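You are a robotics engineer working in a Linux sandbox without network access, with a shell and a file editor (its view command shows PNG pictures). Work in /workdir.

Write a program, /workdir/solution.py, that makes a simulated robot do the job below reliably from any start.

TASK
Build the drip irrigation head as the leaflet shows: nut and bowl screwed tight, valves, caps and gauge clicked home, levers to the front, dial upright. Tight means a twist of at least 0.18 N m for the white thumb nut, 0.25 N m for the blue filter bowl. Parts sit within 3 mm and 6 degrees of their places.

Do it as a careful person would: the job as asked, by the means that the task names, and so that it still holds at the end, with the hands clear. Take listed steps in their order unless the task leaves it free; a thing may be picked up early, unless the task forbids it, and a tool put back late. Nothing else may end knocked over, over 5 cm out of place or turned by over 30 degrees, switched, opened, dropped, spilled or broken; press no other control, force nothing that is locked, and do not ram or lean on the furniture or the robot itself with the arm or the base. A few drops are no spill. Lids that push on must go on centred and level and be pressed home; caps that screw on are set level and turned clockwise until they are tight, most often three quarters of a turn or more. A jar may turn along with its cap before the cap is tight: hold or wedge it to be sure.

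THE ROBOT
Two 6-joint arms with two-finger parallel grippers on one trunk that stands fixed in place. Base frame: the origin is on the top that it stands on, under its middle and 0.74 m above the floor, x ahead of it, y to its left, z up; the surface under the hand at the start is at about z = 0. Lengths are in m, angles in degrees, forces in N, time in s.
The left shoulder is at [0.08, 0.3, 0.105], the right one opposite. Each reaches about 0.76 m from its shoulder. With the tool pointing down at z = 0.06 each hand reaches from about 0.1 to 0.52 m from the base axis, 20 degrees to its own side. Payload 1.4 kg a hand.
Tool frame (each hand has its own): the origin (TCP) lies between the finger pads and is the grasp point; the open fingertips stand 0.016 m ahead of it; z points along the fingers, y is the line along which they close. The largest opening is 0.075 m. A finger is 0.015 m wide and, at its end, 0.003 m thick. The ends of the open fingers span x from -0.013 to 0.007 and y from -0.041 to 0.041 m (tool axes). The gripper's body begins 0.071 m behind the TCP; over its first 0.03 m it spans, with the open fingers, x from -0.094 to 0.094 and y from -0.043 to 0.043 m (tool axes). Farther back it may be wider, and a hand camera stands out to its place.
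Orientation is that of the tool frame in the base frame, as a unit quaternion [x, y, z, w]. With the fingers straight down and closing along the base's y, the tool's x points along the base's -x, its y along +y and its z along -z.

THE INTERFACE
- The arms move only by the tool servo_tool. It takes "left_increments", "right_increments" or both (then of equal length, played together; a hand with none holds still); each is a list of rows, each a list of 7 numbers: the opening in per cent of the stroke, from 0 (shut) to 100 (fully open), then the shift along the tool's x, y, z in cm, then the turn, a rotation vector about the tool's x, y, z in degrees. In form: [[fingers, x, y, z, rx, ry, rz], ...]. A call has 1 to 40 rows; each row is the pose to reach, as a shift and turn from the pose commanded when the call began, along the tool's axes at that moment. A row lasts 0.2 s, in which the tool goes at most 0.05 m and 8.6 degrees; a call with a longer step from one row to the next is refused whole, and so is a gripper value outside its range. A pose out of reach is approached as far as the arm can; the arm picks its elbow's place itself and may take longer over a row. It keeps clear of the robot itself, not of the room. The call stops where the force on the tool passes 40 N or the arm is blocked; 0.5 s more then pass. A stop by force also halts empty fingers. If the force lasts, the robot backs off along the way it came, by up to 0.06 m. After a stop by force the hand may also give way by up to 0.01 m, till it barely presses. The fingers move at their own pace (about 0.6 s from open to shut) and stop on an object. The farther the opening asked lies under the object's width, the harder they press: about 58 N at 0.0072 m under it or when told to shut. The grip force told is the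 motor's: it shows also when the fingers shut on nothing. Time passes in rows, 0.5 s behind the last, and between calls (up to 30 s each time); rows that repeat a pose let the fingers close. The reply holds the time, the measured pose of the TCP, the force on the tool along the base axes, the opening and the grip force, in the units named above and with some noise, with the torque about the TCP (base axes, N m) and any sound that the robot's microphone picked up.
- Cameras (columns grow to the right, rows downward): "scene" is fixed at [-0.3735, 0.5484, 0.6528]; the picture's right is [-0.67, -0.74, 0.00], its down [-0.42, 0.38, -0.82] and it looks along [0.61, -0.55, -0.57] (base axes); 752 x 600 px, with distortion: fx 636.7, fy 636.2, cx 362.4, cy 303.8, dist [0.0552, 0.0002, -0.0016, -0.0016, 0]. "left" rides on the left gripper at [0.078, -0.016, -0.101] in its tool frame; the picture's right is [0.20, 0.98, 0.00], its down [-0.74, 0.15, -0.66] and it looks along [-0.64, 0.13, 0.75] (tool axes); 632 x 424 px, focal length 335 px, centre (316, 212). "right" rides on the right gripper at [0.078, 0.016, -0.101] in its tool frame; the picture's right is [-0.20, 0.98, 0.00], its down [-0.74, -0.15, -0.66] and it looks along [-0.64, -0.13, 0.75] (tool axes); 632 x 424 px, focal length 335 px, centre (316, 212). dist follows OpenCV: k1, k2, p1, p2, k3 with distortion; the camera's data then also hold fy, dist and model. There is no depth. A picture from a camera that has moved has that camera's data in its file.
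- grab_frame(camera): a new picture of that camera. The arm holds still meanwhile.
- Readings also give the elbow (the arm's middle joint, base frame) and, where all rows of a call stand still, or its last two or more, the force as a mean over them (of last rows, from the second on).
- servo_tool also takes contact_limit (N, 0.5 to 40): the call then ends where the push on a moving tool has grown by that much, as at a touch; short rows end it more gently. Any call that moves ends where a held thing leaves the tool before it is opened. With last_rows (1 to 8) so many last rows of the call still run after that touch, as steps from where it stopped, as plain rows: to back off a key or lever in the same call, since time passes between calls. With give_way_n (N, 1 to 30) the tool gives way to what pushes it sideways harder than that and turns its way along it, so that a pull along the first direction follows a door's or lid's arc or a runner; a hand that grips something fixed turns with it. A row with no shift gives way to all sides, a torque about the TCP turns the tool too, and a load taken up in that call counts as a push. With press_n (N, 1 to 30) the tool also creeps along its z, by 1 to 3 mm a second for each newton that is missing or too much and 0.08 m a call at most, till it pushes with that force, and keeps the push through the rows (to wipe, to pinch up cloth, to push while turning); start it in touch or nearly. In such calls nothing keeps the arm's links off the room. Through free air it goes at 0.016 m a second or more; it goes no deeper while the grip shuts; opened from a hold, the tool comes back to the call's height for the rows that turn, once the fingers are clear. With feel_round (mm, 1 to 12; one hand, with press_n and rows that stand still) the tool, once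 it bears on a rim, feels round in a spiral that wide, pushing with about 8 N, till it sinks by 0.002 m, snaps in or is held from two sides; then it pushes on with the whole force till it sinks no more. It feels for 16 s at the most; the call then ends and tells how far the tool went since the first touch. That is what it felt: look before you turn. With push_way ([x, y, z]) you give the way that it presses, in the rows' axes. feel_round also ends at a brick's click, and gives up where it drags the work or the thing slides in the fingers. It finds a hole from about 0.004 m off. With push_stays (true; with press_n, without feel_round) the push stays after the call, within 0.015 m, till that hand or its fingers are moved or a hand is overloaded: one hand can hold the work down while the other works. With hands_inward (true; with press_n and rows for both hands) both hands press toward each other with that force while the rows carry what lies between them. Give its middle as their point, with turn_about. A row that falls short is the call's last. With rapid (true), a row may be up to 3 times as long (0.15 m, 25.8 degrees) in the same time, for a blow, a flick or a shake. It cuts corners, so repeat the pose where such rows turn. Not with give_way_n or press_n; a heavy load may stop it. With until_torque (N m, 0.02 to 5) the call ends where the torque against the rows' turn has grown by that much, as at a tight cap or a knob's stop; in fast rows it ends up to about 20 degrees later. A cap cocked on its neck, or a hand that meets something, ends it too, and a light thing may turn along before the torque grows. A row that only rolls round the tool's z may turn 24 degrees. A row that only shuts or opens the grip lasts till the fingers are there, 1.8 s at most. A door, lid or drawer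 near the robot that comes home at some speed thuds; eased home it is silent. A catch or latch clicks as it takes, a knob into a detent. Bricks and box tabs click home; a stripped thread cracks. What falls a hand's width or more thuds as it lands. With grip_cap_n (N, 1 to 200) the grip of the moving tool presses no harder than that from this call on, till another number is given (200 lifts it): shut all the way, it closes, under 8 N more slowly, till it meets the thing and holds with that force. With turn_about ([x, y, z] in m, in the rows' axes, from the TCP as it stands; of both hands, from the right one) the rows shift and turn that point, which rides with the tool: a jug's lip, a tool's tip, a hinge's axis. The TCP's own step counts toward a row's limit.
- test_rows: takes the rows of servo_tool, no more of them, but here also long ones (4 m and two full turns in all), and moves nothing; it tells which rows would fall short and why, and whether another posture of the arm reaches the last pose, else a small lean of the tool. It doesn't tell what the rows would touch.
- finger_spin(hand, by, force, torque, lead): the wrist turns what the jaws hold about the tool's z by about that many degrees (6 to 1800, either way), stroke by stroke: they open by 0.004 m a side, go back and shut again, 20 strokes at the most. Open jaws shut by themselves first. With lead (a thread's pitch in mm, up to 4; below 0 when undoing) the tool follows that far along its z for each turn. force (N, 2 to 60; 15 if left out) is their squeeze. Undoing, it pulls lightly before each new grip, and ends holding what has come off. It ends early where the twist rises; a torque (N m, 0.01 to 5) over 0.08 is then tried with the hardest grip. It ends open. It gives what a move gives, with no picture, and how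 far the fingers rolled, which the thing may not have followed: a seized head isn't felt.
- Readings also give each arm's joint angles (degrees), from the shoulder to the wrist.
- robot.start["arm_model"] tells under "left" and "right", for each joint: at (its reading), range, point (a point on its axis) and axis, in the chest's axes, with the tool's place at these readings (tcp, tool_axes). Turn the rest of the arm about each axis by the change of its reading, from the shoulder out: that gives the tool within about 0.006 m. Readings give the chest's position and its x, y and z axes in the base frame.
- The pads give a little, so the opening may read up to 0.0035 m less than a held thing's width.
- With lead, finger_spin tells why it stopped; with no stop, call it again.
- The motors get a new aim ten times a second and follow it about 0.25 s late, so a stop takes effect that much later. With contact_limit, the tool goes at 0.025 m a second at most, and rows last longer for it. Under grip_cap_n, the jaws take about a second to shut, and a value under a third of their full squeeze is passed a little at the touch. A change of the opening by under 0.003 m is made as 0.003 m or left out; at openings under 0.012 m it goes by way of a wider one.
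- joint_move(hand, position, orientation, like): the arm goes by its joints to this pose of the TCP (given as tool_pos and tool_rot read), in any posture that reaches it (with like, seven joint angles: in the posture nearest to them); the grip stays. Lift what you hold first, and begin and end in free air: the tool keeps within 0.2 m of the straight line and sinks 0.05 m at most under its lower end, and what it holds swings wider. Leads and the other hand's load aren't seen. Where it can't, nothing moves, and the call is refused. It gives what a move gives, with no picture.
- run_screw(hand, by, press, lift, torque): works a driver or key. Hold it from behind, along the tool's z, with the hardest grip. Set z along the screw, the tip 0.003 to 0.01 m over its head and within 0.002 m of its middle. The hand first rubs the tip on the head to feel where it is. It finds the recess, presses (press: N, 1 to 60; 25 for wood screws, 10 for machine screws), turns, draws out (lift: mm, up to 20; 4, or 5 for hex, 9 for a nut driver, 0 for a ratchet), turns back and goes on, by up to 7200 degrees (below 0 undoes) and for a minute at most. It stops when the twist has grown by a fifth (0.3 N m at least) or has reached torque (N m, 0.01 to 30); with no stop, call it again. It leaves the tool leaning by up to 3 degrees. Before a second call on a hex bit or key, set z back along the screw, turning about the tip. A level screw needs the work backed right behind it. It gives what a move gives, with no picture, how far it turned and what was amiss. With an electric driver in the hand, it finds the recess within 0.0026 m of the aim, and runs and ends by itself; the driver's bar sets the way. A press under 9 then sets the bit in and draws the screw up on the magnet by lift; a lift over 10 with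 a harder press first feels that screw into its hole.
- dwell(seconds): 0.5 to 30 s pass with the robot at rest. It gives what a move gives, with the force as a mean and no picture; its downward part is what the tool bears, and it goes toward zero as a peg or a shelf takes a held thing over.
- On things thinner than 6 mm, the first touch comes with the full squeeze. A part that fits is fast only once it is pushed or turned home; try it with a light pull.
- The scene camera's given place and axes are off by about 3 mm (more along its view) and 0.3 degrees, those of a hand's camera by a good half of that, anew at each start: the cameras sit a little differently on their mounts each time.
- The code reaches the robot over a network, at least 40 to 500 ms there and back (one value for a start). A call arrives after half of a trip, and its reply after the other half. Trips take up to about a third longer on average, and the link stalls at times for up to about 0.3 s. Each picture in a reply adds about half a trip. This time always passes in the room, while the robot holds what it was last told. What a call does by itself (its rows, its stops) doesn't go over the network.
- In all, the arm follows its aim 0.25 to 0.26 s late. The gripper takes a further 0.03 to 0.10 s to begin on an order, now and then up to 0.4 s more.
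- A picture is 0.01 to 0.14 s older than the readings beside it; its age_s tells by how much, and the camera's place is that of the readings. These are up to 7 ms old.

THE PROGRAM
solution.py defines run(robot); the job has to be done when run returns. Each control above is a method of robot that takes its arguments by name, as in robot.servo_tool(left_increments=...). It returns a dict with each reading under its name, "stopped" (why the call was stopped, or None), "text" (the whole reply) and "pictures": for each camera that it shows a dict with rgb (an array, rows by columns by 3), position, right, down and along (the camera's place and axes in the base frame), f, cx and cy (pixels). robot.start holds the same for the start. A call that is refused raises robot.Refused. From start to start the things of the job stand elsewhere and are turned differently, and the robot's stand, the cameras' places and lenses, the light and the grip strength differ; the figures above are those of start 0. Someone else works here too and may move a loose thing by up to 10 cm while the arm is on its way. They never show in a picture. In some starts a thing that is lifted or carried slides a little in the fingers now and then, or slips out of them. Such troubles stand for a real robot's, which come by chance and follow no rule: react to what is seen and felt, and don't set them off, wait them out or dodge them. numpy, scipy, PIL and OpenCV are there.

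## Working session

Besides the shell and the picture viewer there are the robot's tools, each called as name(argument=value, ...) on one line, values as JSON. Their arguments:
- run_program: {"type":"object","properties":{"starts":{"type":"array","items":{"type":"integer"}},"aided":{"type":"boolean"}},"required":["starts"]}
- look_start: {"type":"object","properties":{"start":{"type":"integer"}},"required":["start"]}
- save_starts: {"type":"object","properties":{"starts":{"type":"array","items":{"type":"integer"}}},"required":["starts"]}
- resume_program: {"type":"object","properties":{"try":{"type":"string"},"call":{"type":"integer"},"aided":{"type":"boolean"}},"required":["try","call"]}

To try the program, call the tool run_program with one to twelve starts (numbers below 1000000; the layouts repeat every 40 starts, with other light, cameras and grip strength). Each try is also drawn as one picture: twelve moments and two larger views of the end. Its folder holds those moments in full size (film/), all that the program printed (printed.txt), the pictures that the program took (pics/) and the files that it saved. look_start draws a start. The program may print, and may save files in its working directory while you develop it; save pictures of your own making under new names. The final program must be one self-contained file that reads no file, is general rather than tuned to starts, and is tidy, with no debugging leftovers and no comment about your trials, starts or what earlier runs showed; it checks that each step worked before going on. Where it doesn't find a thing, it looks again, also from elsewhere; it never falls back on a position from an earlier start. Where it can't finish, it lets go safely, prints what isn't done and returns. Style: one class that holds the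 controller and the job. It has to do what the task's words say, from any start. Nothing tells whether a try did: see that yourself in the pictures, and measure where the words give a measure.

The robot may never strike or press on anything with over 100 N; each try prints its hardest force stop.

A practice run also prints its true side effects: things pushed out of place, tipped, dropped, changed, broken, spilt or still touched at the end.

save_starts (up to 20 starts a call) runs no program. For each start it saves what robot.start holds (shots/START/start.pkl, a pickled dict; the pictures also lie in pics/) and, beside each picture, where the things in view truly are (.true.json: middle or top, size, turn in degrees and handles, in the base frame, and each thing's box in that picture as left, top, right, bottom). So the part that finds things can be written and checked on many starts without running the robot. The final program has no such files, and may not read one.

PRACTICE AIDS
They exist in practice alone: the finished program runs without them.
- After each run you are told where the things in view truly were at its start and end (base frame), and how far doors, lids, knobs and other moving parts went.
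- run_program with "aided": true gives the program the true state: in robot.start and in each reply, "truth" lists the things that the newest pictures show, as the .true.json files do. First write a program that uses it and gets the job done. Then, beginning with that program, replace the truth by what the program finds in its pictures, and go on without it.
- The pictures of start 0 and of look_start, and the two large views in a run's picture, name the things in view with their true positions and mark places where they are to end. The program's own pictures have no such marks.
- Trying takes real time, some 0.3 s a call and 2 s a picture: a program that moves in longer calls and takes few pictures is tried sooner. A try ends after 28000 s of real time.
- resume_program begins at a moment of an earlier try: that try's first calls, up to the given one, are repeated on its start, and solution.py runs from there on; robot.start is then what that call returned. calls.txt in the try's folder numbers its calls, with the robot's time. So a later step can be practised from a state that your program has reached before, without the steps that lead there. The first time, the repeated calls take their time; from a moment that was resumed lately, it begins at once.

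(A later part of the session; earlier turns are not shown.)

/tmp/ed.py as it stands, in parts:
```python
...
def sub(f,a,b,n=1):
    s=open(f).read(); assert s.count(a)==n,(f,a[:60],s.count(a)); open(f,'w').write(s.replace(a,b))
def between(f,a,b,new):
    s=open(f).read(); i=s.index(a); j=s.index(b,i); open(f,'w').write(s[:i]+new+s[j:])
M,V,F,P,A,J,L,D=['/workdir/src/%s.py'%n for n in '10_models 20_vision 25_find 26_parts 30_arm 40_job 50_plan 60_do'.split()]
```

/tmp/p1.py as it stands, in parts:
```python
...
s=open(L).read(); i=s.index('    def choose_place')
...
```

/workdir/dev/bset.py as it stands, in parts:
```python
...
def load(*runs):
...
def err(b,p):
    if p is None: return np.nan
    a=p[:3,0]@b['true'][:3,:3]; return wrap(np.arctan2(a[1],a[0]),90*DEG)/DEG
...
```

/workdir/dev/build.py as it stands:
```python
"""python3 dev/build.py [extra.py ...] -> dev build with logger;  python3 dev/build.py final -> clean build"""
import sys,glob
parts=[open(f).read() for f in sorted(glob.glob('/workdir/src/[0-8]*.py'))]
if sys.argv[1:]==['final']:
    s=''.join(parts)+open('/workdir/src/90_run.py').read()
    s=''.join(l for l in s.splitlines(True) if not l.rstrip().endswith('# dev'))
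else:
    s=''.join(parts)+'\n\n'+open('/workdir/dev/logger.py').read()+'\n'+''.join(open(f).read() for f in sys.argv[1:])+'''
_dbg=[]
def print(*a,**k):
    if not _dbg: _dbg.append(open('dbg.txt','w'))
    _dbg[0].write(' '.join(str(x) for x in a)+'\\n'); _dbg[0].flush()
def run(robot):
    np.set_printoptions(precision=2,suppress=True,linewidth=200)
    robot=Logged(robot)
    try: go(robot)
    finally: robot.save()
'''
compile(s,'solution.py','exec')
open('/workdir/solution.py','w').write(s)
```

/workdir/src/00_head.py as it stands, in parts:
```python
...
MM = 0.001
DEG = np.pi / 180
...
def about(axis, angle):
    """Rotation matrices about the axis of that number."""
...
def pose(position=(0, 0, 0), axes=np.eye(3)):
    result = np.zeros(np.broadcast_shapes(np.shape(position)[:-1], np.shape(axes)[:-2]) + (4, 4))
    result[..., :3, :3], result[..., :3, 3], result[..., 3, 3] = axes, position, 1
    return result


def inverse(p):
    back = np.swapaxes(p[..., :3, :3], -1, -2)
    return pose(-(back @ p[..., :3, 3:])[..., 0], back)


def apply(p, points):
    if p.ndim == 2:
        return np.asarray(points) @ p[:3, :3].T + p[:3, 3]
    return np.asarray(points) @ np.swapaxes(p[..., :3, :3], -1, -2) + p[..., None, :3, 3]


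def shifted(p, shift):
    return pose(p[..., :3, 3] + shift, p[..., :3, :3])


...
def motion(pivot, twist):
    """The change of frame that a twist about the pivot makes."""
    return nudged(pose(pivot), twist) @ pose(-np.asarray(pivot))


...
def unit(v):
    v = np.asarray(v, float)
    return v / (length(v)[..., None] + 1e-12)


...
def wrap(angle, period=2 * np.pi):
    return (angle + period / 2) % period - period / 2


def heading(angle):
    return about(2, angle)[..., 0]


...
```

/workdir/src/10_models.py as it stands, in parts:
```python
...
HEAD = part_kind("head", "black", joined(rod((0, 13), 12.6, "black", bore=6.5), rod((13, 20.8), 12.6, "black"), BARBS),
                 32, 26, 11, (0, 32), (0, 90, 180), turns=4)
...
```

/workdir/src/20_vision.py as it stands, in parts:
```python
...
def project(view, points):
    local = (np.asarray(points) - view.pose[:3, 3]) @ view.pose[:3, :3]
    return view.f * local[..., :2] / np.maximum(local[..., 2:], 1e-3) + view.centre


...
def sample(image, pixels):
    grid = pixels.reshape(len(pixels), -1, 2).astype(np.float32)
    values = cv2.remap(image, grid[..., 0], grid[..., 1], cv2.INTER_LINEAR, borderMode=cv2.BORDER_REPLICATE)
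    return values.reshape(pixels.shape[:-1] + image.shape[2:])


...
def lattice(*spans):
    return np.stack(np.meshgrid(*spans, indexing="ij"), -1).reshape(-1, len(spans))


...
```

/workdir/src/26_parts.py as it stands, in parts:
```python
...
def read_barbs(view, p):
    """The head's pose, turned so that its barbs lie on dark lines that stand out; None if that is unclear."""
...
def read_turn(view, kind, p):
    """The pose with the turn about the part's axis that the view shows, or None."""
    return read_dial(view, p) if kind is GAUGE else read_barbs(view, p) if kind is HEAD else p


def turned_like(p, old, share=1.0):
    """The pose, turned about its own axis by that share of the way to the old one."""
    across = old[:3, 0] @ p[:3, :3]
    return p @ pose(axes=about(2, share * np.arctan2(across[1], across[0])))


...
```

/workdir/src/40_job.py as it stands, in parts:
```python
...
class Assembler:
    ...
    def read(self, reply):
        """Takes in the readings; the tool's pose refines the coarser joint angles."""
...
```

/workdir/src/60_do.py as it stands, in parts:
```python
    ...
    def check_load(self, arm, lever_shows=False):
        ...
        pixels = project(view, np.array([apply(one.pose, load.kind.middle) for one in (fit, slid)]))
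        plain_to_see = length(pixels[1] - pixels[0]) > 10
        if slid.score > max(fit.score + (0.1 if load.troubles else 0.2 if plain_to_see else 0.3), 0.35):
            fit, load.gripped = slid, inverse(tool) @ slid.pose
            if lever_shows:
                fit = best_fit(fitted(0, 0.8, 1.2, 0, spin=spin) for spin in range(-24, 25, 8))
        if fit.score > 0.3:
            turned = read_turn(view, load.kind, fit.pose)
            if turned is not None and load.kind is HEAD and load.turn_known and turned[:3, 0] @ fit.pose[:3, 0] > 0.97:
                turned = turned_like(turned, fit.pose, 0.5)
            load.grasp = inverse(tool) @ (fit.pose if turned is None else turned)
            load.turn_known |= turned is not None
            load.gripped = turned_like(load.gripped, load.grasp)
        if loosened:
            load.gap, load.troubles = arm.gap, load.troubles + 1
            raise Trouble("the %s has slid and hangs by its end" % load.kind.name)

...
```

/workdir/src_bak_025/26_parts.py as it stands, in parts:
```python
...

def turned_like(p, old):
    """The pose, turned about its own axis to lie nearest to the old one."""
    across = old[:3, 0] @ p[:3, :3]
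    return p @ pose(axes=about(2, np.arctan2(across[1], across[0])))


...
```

```bash
cd /workdir && cat /tmp/ed.py | head -20; grep -n "def lattice" -A4 src/*.py; grep -n "turned_like(" src/*.py | cut -c1-160; python3 - <<'E'
exec(open('/tmp/ed.py').read())
between(P,'def read_barbs(view, p):','def read_turn(view, kind, p):','''def read_barbs(view, p):
    """The head's pose, turned so that the outlines of its barbs lie on edges; None if that is unclear."""
    eye = apply(inverse(p), view.pose[:3, 3])
    if unit(eye)[2] < 0.5:
        return None
    side, radius, height = np.vstack([lattice([-90, 90], [2.3], np.arange(23, 30, 1.5)),
                                      lattice(np.arange(-60, 61, 15), [2.3], [21.5]),
                                      lattice(np.arange(0, 360, 30), [1.4], [31.8])]).T[..., None]
    outward, angles = heading(np.arctan2(eye[1], eye[0]) + side[:, 0] * DEG), np.arange(360) * DEG
    points = (8 * heading(angles + 45 * DEG)[:, None] + radius * outward + height * Z) * MM
    pixels = project(view, apply(p, points))
    normals = unit(project(view, apply(p, points + 0.1 * MM * outward)) - pixels)
    slopes = np.dstack(np.gradient(np.log(view.image.mean(2) + 12))[::-1])
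    shifts = lattice(*[np.arange(-2, 2.1, 0.5)] * 2)
    edges = np.abs((sample(slopes, pixels + shifts[:, None, None]) * normals).sum(-1))
    merit = np.minimum(edges / 0.12, 1).mean(-1).reshape(len(shifts), 4, -1).mean(1).max(0)
    best = angles[np.mean([np.roll(merit, k) for k in (-1, 0, 1)], 0).argmax()]
    lead = merit.max() - merit[np.abs(wrap(angles[:90] - best, 90 * DEG)) > 15 * DEG].max()
    view.lead = lead  # dev
    return p @ pose(axes=about(2, wrap(best, 90 * DEG))) if lead > 0.1 else None


''')
E
grep -n "def read_barbs" -A26 src/26_parts.py | tail -8; cd dev; cat > btry3.py <<'E'
from bset import *
import time
B=[b for b in load(*sys.argv[1:]) if b['face']>0.5]; rng=np.random.default_rng(0)
def ev(name,f):
    E=[];L=[];t=time.time()
    for b in B:
        v,p=f(b); E.append(err(b,read_barbs(v,p))); L.append(v.lead)
    E=np.array(E);h=np.array([b['held'] for b in B])
    print(name,'none',np.isnan(E).sum(),'held rms %.2f max %.1f | free rms %.2f max %.1f'%(np.sqrt(np.nanmean(E[h]**2)),np.nanmax(abs(np.r_[0,E[h]])),np.sqrt(np.nanmean(E[~h]**2)),np.nanmax(abs(np.r_[0,E[~h]]))),'>4:',(abs(E)>4).sum(),'lead',np.percentile(L,[0,5,50,95,100]).round(3),'%.3fs'%((time.time()-t)/len(B)))
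ev('plain',lambda b:(b['view'],b['pose']))
ev('0.5mm',lambda b:(b['view'],shifted(b['pose'],rng.normal(0,0.5*MM,3))))
ev('1mm',lambda b:(b['view'],shifted(b['pose'],rng.normal(0,1*MM,3))))
ev('2mm',lambda b:(b['view'],shifted(b['pose'],rng.normal(0,2*MM,3))))
ev('tilt3',lambda b:(b['view'],b['pose']@motion(HEAD.middle,np.r_[0,0,0,rng.normal(0,3*DEG,2),0])))
ev('off',lambda b:(b['view'],shifted(b['pose'],20*MM*heading(rng.uniform(0,6.3)))))
def worse(b,s,n,k=1):
    v=SimpleNamespace(**vars(b['view'])); im=cv2.GaussianBlur(v.image,(0,0),s)*k
    v.image=np.clip(im+cv2.GaussianBlur(rng.normal(0,n,im.shape),(0,0),0.6),0,255).astype(np.float32); return v,b['pose']
ev('blur1 noise4',lambda b:worse(b,1,4)); ev('blur1.5 noise6 dark',lambda b:worse(b,1.5,6,0.6))
E
python3 btry3.py 053 2>&1 | grep -v Warn
```

```text
import re
def sub(f,a,b,n=1):
    s=open(f).read(); assert s.count(a)==n,(f,a[:60],s.count(a)); open(f,'w').write(s.replace(a,b))
def between(f,a,b,new):
    s=open(f).read(); i=s.index(a); j=s.index(b,i); open(f,'w').write(s[:i]+new+s[j:])
M,V,F,P,A,J,L,D=['/workdir/src/%s.py'%n for n in '10_models 20_vision 25_find 26_parts 30_arm 40_job 50_plan 60_do'.split()]
src/20_vision.py:224:def lattice(*spans):
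src/20_vision.py-225-    return np.stack(np.meshgrid(*spans, indexing="ij"), -1).reshape(-1, len(spans))
src/20_vision.py-226-
src/20_vision.py-227-
src/20_vision.py-228-def best_shift(view, edges, reach):
src/26_parts.py:159:def turned_like(p, old, share=1.0):
src/40_job.py:547:        part.pose = turned if turned is not None else turned_like(fit.pose, part.pose) if same else fit.pose
src/60_do.py:147:                fit, load.gripped = spun, turned_like(load.gripped, inverse(tool) @ spun.pose)
src/60_do.py:167:                turned = turned_like(turned, fit.pose, 0.5)
src/60_do.py:170:            load.gripped = turned_like(load.gripped, load.grasp)
src/60_do.py:386:        part.pose, part.fitted, seat.done = turned_like(seat.pose, part.pose), True, True
155-    return p @ pose(axes=about(2, wrap(best, 90 * DEG))) if lead > 0.1 else None
156-
157-
158-def read_turn(view, kind, p):
159-    """The pose with the turn about the part's axis that the view shows, or None."""
160-    return read_dial(view, p) if kind is GAUGE else read_barbs(view, p) if kind is HEAD else p
161-
162-
  print(name,'none',np.isnan(E).sum(),'held rms %.2f max %.1f | free rms %.2f max %.1f'%(np.sqrt(np.nanmean(E[h]**2)),np.nanmax(abs(np.r_[0,E[h]])),np.sqrt(np.nanmean(E[~h]**2)),np.nanmax(abs(np.r_[0,E[~h]]))),'>4:',(abs(E)>4).sum(),'lead',np.percentile(L,[0,5,50,95,100]).round(3),'%.3fs'%((time.time()-t)/len(B)))
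plain none 0 held rms 0.62 max 1.3 | free rms 0.58 max 1.4 >4: 0 lead [0.147 0.22  0.322 0.413 0.51 ] 0.065s
0.5mm none 2 held rms 0.60 max 1.6 | free rms 0.70 max 1.8 >4: 0 lead [0.004 0.201 0.291 0.395 0.465] 0.062s
1mm none 23 held rms 1.13 max 5.0 | free rms 1.01 max 2.7 >4: 1 lead [0.009 0.05  0.246 0.369 0.446] 0.063s
2mm none 94 held rms 12.64 max 44.8 | free rms 1.24 max 4.8 >4: 4 lead [0.    0.005 0.063 0.317 0.398] 0.063s
tilt3 none 8 held rms 1.39 max 3.4 | free rms 1.03 max 2.5 >4: 0 lead [0.031 0.099 0.24  0.392 0.477] 0.057s
off none 146 held rms 1.97 max 2.0 | free rms nan max 0.0 >4: 0 lead [0.    0.001 0.027 0.065 0.127] 0.048s
blur1 noise4 none 2 held rms 0.87 max 2.1 | free rms 0.96 max 2.4 >4: 0 lead [0.046 0.142 0.225 0.315 0.425] 0.046s
blur1.5 noise6 dark none 63 held rms 1.30 max 3.3 | free rms 1.77 max 4.5 >4: 1 lead [0.004 0.037 0.108 0.195 0.274] 0.046s
```

```bash
cd /workdir && python3 - <<'E'
exec(open('/tmp/ed.py').read())
sub(P,"np.arange(-2, 2.1, 0.5)","np.linspace(-3, 3, 11)")
sub(P,'''def turned_like(p, old, share=1.0):
    """The pose, turned about its own axis by that share of the way to the old one."""
    across = old[:3, 0] @ p[:3, :3]
    return p @ pose(axes=about(2, share * np.arctan2(across[1], across[0])))''','''def turned_like(p, old):
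    """The pose, turned about its own axis as the old one is."""
    across = old[:3, 0] @ p[:3, :3]
    return p @ pose(axes=about(2, np.arctan2(across[1], across[0])))''')
sub(D,'''            if turned is not None and load.kind is HEAD and load.turn_known and turned[:3, 0] @ fit.pose[:3, 0] > 0.97:
                turned = turned_like(turned, fit.pose, 0.5)
''','')
E
cd dev; python3 btry3.py 053 2>/dev/null; sed -n 156,172p ../src/60_do.py | grep -v "# dev"; grep -n "def read_dial" -A28 ../src/26_parts.py
```

```text
plain none 0 held rms 0.66 max 1.3 | free rms 0.65 max 1.5 >4: 0 lead [0.128 0.187 0.279 0.372 0.455] 0.074s
0.5mm none 0 held rms 0.67 max 2.0 | free rms 0.68 max 1.8 >4: 0 lead [0.111 0.184 0.271 0.359 0.418] 0.071s
1mm none 15 held rms 0.69 max 2.1 | free rms 0.78 max 2.4 >4: 0 lead [0.009 0.076 0.248 0.343 0.408] 0.063s
2mm none 80 held rms 7.66 max 44.8 | free rms 1.16 max 4.8 >4: 2 lead [0.    0.006 0.073 0.301 0.393] 0.067s
tilt3 none 5 held rms 1.31 max 3.7 | free rms 1.01 max 2.5 >4: 0 lead [0.049 0.103 0.217 0.345 0.424] 0.064s
off none 146 held rms 0.97 max 1.0 | free rms nan max 0.0 >4: 0 lead [0.    0.    0.024 0.063 0.145] 0.085s
blur1 noise4 none 5 held rms 0.85 max 2.0 | free rms 0.85 max 2.1 >4: 0 lead [0.039 0.105 0.19  0.274 0.371] 0.087s
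blur1.5 noise6 dark none 90 held rms 1.26 max 3.3 | free rms 1.92 max 4.5 >4: 1 lead [0.003 0.02  0.089 0.174 0.258] 0.097s
            slid = swung if swung.score > score + 0.15 else slid
        pixels = project(view, np.array([apply(one.pose, load.kind.middle) for one in (fit, slid)]))
        plain_to_see = length(pixels[1] - pixels[0]) > 10
        if slid.score > max(fit.score + (0.1 if load.troubles else 0.2 if plain_to_see else 0.3), 0.35):
            fit, load.gripped = slid, inverse(tool) @ slid.pose
            if lever_shows:
                fit = best_fit(fitted(0, 0.8, 1.2, 0, spin=spin) for spin in range(-24, 25, 8))
        if fit.score > 0.3:
            turned = read_turn(view, load.kind, fit.pose)
            load.grasp = inverse(tool) @ (fit.pose if turned is None else turned)
            load.turn_known |= turned is not None
            load.gripped = turned_like(load.gripped, load.grasp)
        if loosened:
            load.gap, load.troubles = arm.gap, load.troubles + 1
            raise Trouble("the %s has slid and hangs by its end" % load.kind.name)

118:def read_dial(view, p):
119-    """The gauge's pose, turned so that it agrees with the dial's needle and figures; None if they don't show."""
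120-    angles = np.arange(0, 360, 3) * DEG
121-    points = apply(p, np.arange(5, 14)[:, None, None] * MM * heading(angles) + 0.0438 * Z)
122-    rim = points[-1, ::5]
123-    if unit(view.pose[:3, 3] - rim[0]) @ p[:3, 2] < 0.4 or not in_sight(view, rim, joined()).all():
124-        return None
125-    darkness = -np.log(sample(view.image, project(view, points))[..., 1] + 12)
126-    darkness -= np.mean([np.roll(darkness, k, 1) for k in range(-7, 8)], 0)
127-    needle, figures = darkness[:4].mean(0), darkness[6:].mean(0)
128-    best = needle.argmax()
129-    if needle[best] < 0.01 + 1.8 * needle[np.abs(wrap(angles - angles[best])) > 25 * DEG].max():
130-        return None
131-    rough = angles[best] - 135 * DEG
132-    fine = np.angle(figures @ np.exp(8j * angles)) / 8
133-    return p @ pose(axes=about(2, rough + wrap(fine - rough, 45 * DEG)))
134-
135-
136-def read_barbs(view, p):
137-    """The head's pose, turned so that the outlines of its barbs lie on edges; None if that is unclear."""
138-    eye = apply(inverse(p), view.pose[:3, 3])
139-    if unit(eye)[2] < 0.5:
140-        return None
141-    side, radius, height = np.vstack([lattice([-90, 90], [2.3], np.arange(23, 30, 1.5)),
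142-                                      lattice(np.arange(-60, 61, 15), [2.3], [21.5]),
143-                                      lattice(np.arange(0, 360, 30), [1.4], [31.8])]).T[..., None]
144-    outward, angles = heading(np.arctan2(eye[1], eye[0]) + side[:, 0] * DEG), np.arange(360) * DEG
145-    points = (8 * heading(angles + 45 * DEG)[:, None] + radius * outward + height * Z) * MM
146-    pixels = project(view, apply(p, points))
```

```bash
cd /workdir/dev && cat > btry4.py <<'E'
from bset import *
import inspect
src=open('../src/26_parts.py').read(); s=src[src.index('def read_barbs'):src.index('def read_turn')]
exec(s[:s.index(' if lead >')]+'\n')
B=[b for b in load(*sys.argv[1:]) if b['face']>0.5]; rng=np.random.default_rng(1); R=[]
def worse(b,s,n,k=1):
    v=SimpleNamespace(**vars(b['view'])); im=cv2.GaussianBlur(v.image,(0,0),s)*k
    v.image=np.clip(im+cv2.GaussianBlur(rng.normal(0,n,im.shape),(0,0),0.6),0,255).astype(np.float32); return v
for name,f in (('pose',lambda b:(b['view'],shifted(b['pose'],rng.normal(0,1.3*MM,3)))),('blur',lambda b:(worse(b,1.5,6,0.6),b['pose'])),('both',lambda b:(worse(b,1.1,5,0.8),shifted(b['pose'],rng.normal(0,0.7*MM,3))))):
    R=[]
    for b in B*2:
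        v,p=f(b); R.append((abs(err(b,read_barbs(v,p))),v.lead))
    R=np.array(R); print(name,' '.join('%.2f-%.2f: %d/%d'%(a,c,((R[:,0]>5)&m).sum(),m.sum()) for a,c in zip((0,.03,.05,.07,.1,.15),(.03,.05,.07,.1,.15,1)) for m in [(R[:,1]>=a)&(R[:,1]<c)]))
E
python3 btry4.py 053 2>/dev/null
```

```text
pose 0.00-0.03: 26/36 0.03-0.05: 10/14 0.05-0.07: 5/10 0.07-0.10: 2/13 0.10-0.15: 0/18 0.15-1.00: 0/203
blur 0.00-0.03: 11/31 0.03-0.05: 5/29 0.05-0.07: 2/50 0.07-0.10: 2/80 0.10-0.15: 0/75 0.15-1.00: 0/29
both 0.00-0.03: 4/6 0.03-0.05: 1/4 0.05-0.07: 0/10 0.07-0.10: 0/41 0.10-0.15: 0/112 0.15-1.00: 0/121
```

```bash
cd /workdir && sed -i 's/if lead > 0.1 else None/if lead > 0.08 else None/' src/26_parts.py && for s in 524 529; do grep -n -B7 -A4 "! .*\(force\|Force\)" runs/053_start$s/dbg.txt | cut -c1-190; echo; done; grep -c Trouble runs/053_*/dbg.txt | tr '\n' ' ' | sed 's/runs.053_start//g;s/.dbg.txt//g'; grep -h Trouble runs/053_*/dbg.txt; grep -n "def press" -A22 src/40_job.py | grep -v "# dev"
```

```text
42-  at grasp [-0.52  0.17  0.38 -0.15 -0.25  0.21] 1.5
43-  load 0.56 2.3 [ 0.16  0.61  0.34 -0.05  0.44 -0.87] slid 0.56 [ 0.18  0.58  0.8  -0.07  0.83 -0.94] | T d=[ 1.  0. -2.] yaw -90 tilt 0 z 35
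44-  load 0.53 1.4 [-0.13  0.65  0.51 -0.11  0.26  0.2 ] slid 0.53 [ 0.15  0.61  1.55 -0.2   1.38  0.25] | T d=[ 1. -0. -1.] yaw -90 tilt 1 z 70
45-  to final [ 274.59 -248.8    46.  ] lean 1
46-  load 0.51 1.5 [ 0.43  0.68  0.36 -0.08  0.75 -0.08] slid 0.51 [ 0.58  0.65  0.97 -0.14  1.39 -0.06] | T d=[ 0. -0. -1.] yaw -89 tilt 3 z 62
47-  over rim 58 [ 0.88  0.13 18.48  0.58 -2.53 -0.01]
48-  sunk 0 [-1.22 -0.19  7.71  0.19 -0.58 -0.01] 7.699999999999999 | T d=[-1. -0.  7.] yaw -90 tilt 2 z 53
49:    ! 262.2 stopped in row 3 (right hand): the force on the tool passed its limit at 40 N (the readings are from after the stop); the commanded pose is now the measured one snap [1.  0.7 
50-  pushed 24 [1.  0.7 2.7] [ 273.48 -248.93   45.04] | T d=[ 0.  0. -1.] yaw -90 tilt 1 z 44
51-== head t 269
52-Trouble: the head is not where it was seen.
53-  seen head q 4.2 turn_known True | T d=[ 0. -0. -1.] yaw -72 tilt 0 z 0

46-  at grasp [-2.11  0.76 -0.64 -0.04  0.29 -0.28] 2.0
47-  load 0.47 2.0 [-0.18  0.25  0.27  0.07  0.17  0.1 ] slid 0.49 [0.05 0.15 0.82 0.08 0.9  0.34] | T d=[ 1.  0. -1.] yaw -90 tilt 0 z 34
48-  load 0.44 1.2 [0.48 0.28 0.16 0.05 1.01 0.03] slid 0.45 [ 0.6   0.25  0.81 -0.01  1.66  0.09] | T d=[ 1. -1. -1.] yaw -90 tilt 1 z 70
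49-  to final [ 271.83 -352.93   46.  ] lean 1
50-  load 0.46 1.3 [0.42 0.3  0.35 0.02 1.04 0.23] slid 0.48 [ 1.18  0.36  1.89 -0.24  3.13  0.27] | T d=[ 1. -0. -1.] yaw -90 tilt 3 z 58
51-  over rim 58 [ 0.24  0.26 14.   -0.18 -1.89 -0.72]
52-  sunk 0 [ 1.29 -0.02  7.5  -0.27 -0.77 -0.15] 7.799999999999999 | T d=[0. 0. 7.] yaw -90 tilt 0 z 53
53:    ! 277.6 stopped in row 3 (right hand): the force on the tool passed its limit at 40 N (the readings are from after the stop); the commanded pose is now the measured one snap [0.3 0.5 
54-  pushed 20 [0.3 0.5 2.1] [ 272.82 -352.67   44.92] | T d=[-1. -0. -1.] yaw -89 tilt 0 z 44
55-== head t 284
56-  seen head q 3.6 turn_known True | T d=[-0.  1. -0.] yaw -66 tilt 0 z 0
57-  plan right 0.7 lean 0 change [-1.82  0.72 -1.24 -0.16 -0.49 -1.28]

522:1 523:0 524:1 525:0 526:0 527:0 528:0 529:0 530:0 531:2 532:0 533:0 Trouble: the head is not where it was seen.
Trouble: the head is not where it was seen.
Trouble: the head is not where it was seen.
Trouble: the head does not show clearly.
324:    def press(self, arm, rest, point, force):
325-        """Leads the joints beyond the aim rest by as much as pushes the tool's point down with that force."""
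326-        lead = jacobian(arm.base, arm.q, apply(self.tool_of(arm), point))[:3].T @ (-force * Z) / STIFFNESS
327-        return self.drive(arm, [rest + lead], 0.25, hold=2)
328-
329-    def relax(self, arm, hold=1):
330-        """Takes all push off the tool."""
331-        self.drive(arm, [arm.q], hold=hold)
332-        arm.way = np.zeros(6)
333-
334-    def leaning(self, arm, tool, point):
335-        """Joint readings that bring the point where that pose has it, with the tool leaning if it has to."""
336-        pivot = apply(tool, point)
337-        axis = np.cross(unit((pivot - arm.base) * [1, 1, 0]), Z)
338-        q = self.angles_for(arm, np.array([motion(pivot, np.r_[0, 0, 0, lean * DEG * axis]) @ tool
339-                                           for lean in range(0, 40, 2)]))
340-        return q[np.argmax(np.minimum(room_in_joints(q * [0, 1, 1, 1, 0, 0]), 1.5 * DEG))]
341-
342-    def guard_room_at(self, arm, tools):
343-        return guard_room(arm, self.other(arm), self.angles_for(arm, tools), arm.opening)
344-
345-    def lifted(self, arm, tool, shift):
346-        """The tool's pose after that shift, and as far aside as the robot's guard asks for and the bench allows."""
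```

```bash
cd /workdir && python3 dev/build.py final && python3 dev/names.py | grep -v "unused local"; awk 'length>120' solution.py; grep -nE "# dev|dbg|open\(|start_no|versus|\.note\(" solution.py; diff v/final_052.py solution.py | head -70; cp -r src src_bak_054; cp solution.py v/final_054.py
```

```text
793,794c793,795
<     """The head's pose, turned so that its barbs lie on dark lines that stand out; None if that is unclear."""
<     if unit(view.pose[:3, 3] - p[:3, 3]) @ p[:3, 2] < 0.5:
---
>     """The head's pose, turned so that the outlines of its barbs lie on edges; None if that is unclear."""
>     eye = apply(inverse(p), view.pose[:3, 3])
>     if unit(eye)[2] < 0.5:
796,806c797,810
<     angles = np.arange(0, 360, 1.5) * DEG
<     barbs = apply(p, 0.0078 * heading(angles + 45 * DEG) + np.arange(22, 31, 1.5)[:, None, None] * MM * Z)
<     across = unit(np.cross(p[:3, 2], barbs - view.pose[:3, 3]))
<     left, middle, right = (np.log(sample(view.image, project(view, barbs + k * MM * across)) + 12)
<                            for k in (-2.8, 0, 2.8))
<     ridge = np.sqrt(((left - middle) * (right - middle)).mean(-1).clip(0, 0.15 ** 2))
<     merit = (ridge - 0.2 * middle.mean(-1)).reshape(-1, 60).mean(0)
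<     merit = np.mean([np.roll(merit, k) for k in range(-6, 7)], 0)
<     best = angles[merit.argmax()]
<     lead = merit.max() - merit[np.abs(wrap(angles[:60] - best, 90 * DEG)) > 22 * DEG].max()
<     return p @ pose(axes=about(2, wrap(best, 90 * DEG))) if lead > 0.04 else None
---
>     side, radius, height = np.vstack([lattice([-90, 90], [2.3], np.arange(23, 30, 1.5)),
>                                       lattice(np.arange(-60, 61, 15), [2.3], [21.5]),
>                                       lattice(np.arange(0, 360, 30), [1.4], [31.8])]).T[..., None]
>     outward, angles = heading(np.arctan2(eye[1], eye[0]) + side[:, 0] * DEG), np.arange(360) * DEG
>     points = (8 * heading(angles + 45 * DEG)[:, None] + radius * outward + height * Z) * MM
>     pixels = project(view, apply(p, points))
>     normals = unit(project(view, apply(p, points + 0.1 * MM * outward)) - pixels)
>     slopes = np.dstack(np.gradient(np.log(view.image.mean(2) + 12))[::-1])
>     shifts = lattice(*[np.linspace(-3, 3, 11)] * 2)
>     edges = np.abs((sample(slopes, pixels + shifts[:, None, None]) * normals).sum(-1))
>     merit = np.minimum(edges / 0.12, 1).mean(-1).reshape(len(shifts), 4, -1).mean(1).max(0)
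>     best = angles[np.mean([np.roll(merit, k) for k in (-1, 0, 1)], 0).argmax()]
>     lead = merit.max() - merit[np.abs(wrap(angles[:90] - best, 90 * DEG)) > 15 * DEG].max()
>     return p @ pose(axes=about(2, wrap(best, 90 * DEG))) if lead > 0.08 else None
814,815c818,819
< def turned_like(p, old, share=1.0):
<     """The pose, turned about its own axis by that share of the way to the old one."""
---
> def turned_like(p, old):
>     """The pose, turned about its own axis as the old one is."""
817c821
<     return p @ pose(axes=about(2, share * np.arctan2(across[1], across[0])))
---
>     return p @ pose(axes=about(2, np.arctan2(across[1], across[0])))
2114,2115d2117
<             if turned is not None and load.kind is HEAD and load.turn_known and turned[:3, 0] @ fit.pose[:3, 0] > 0.97:
<                 turned = turned_like(turned, fit.pose, 0.5)
```

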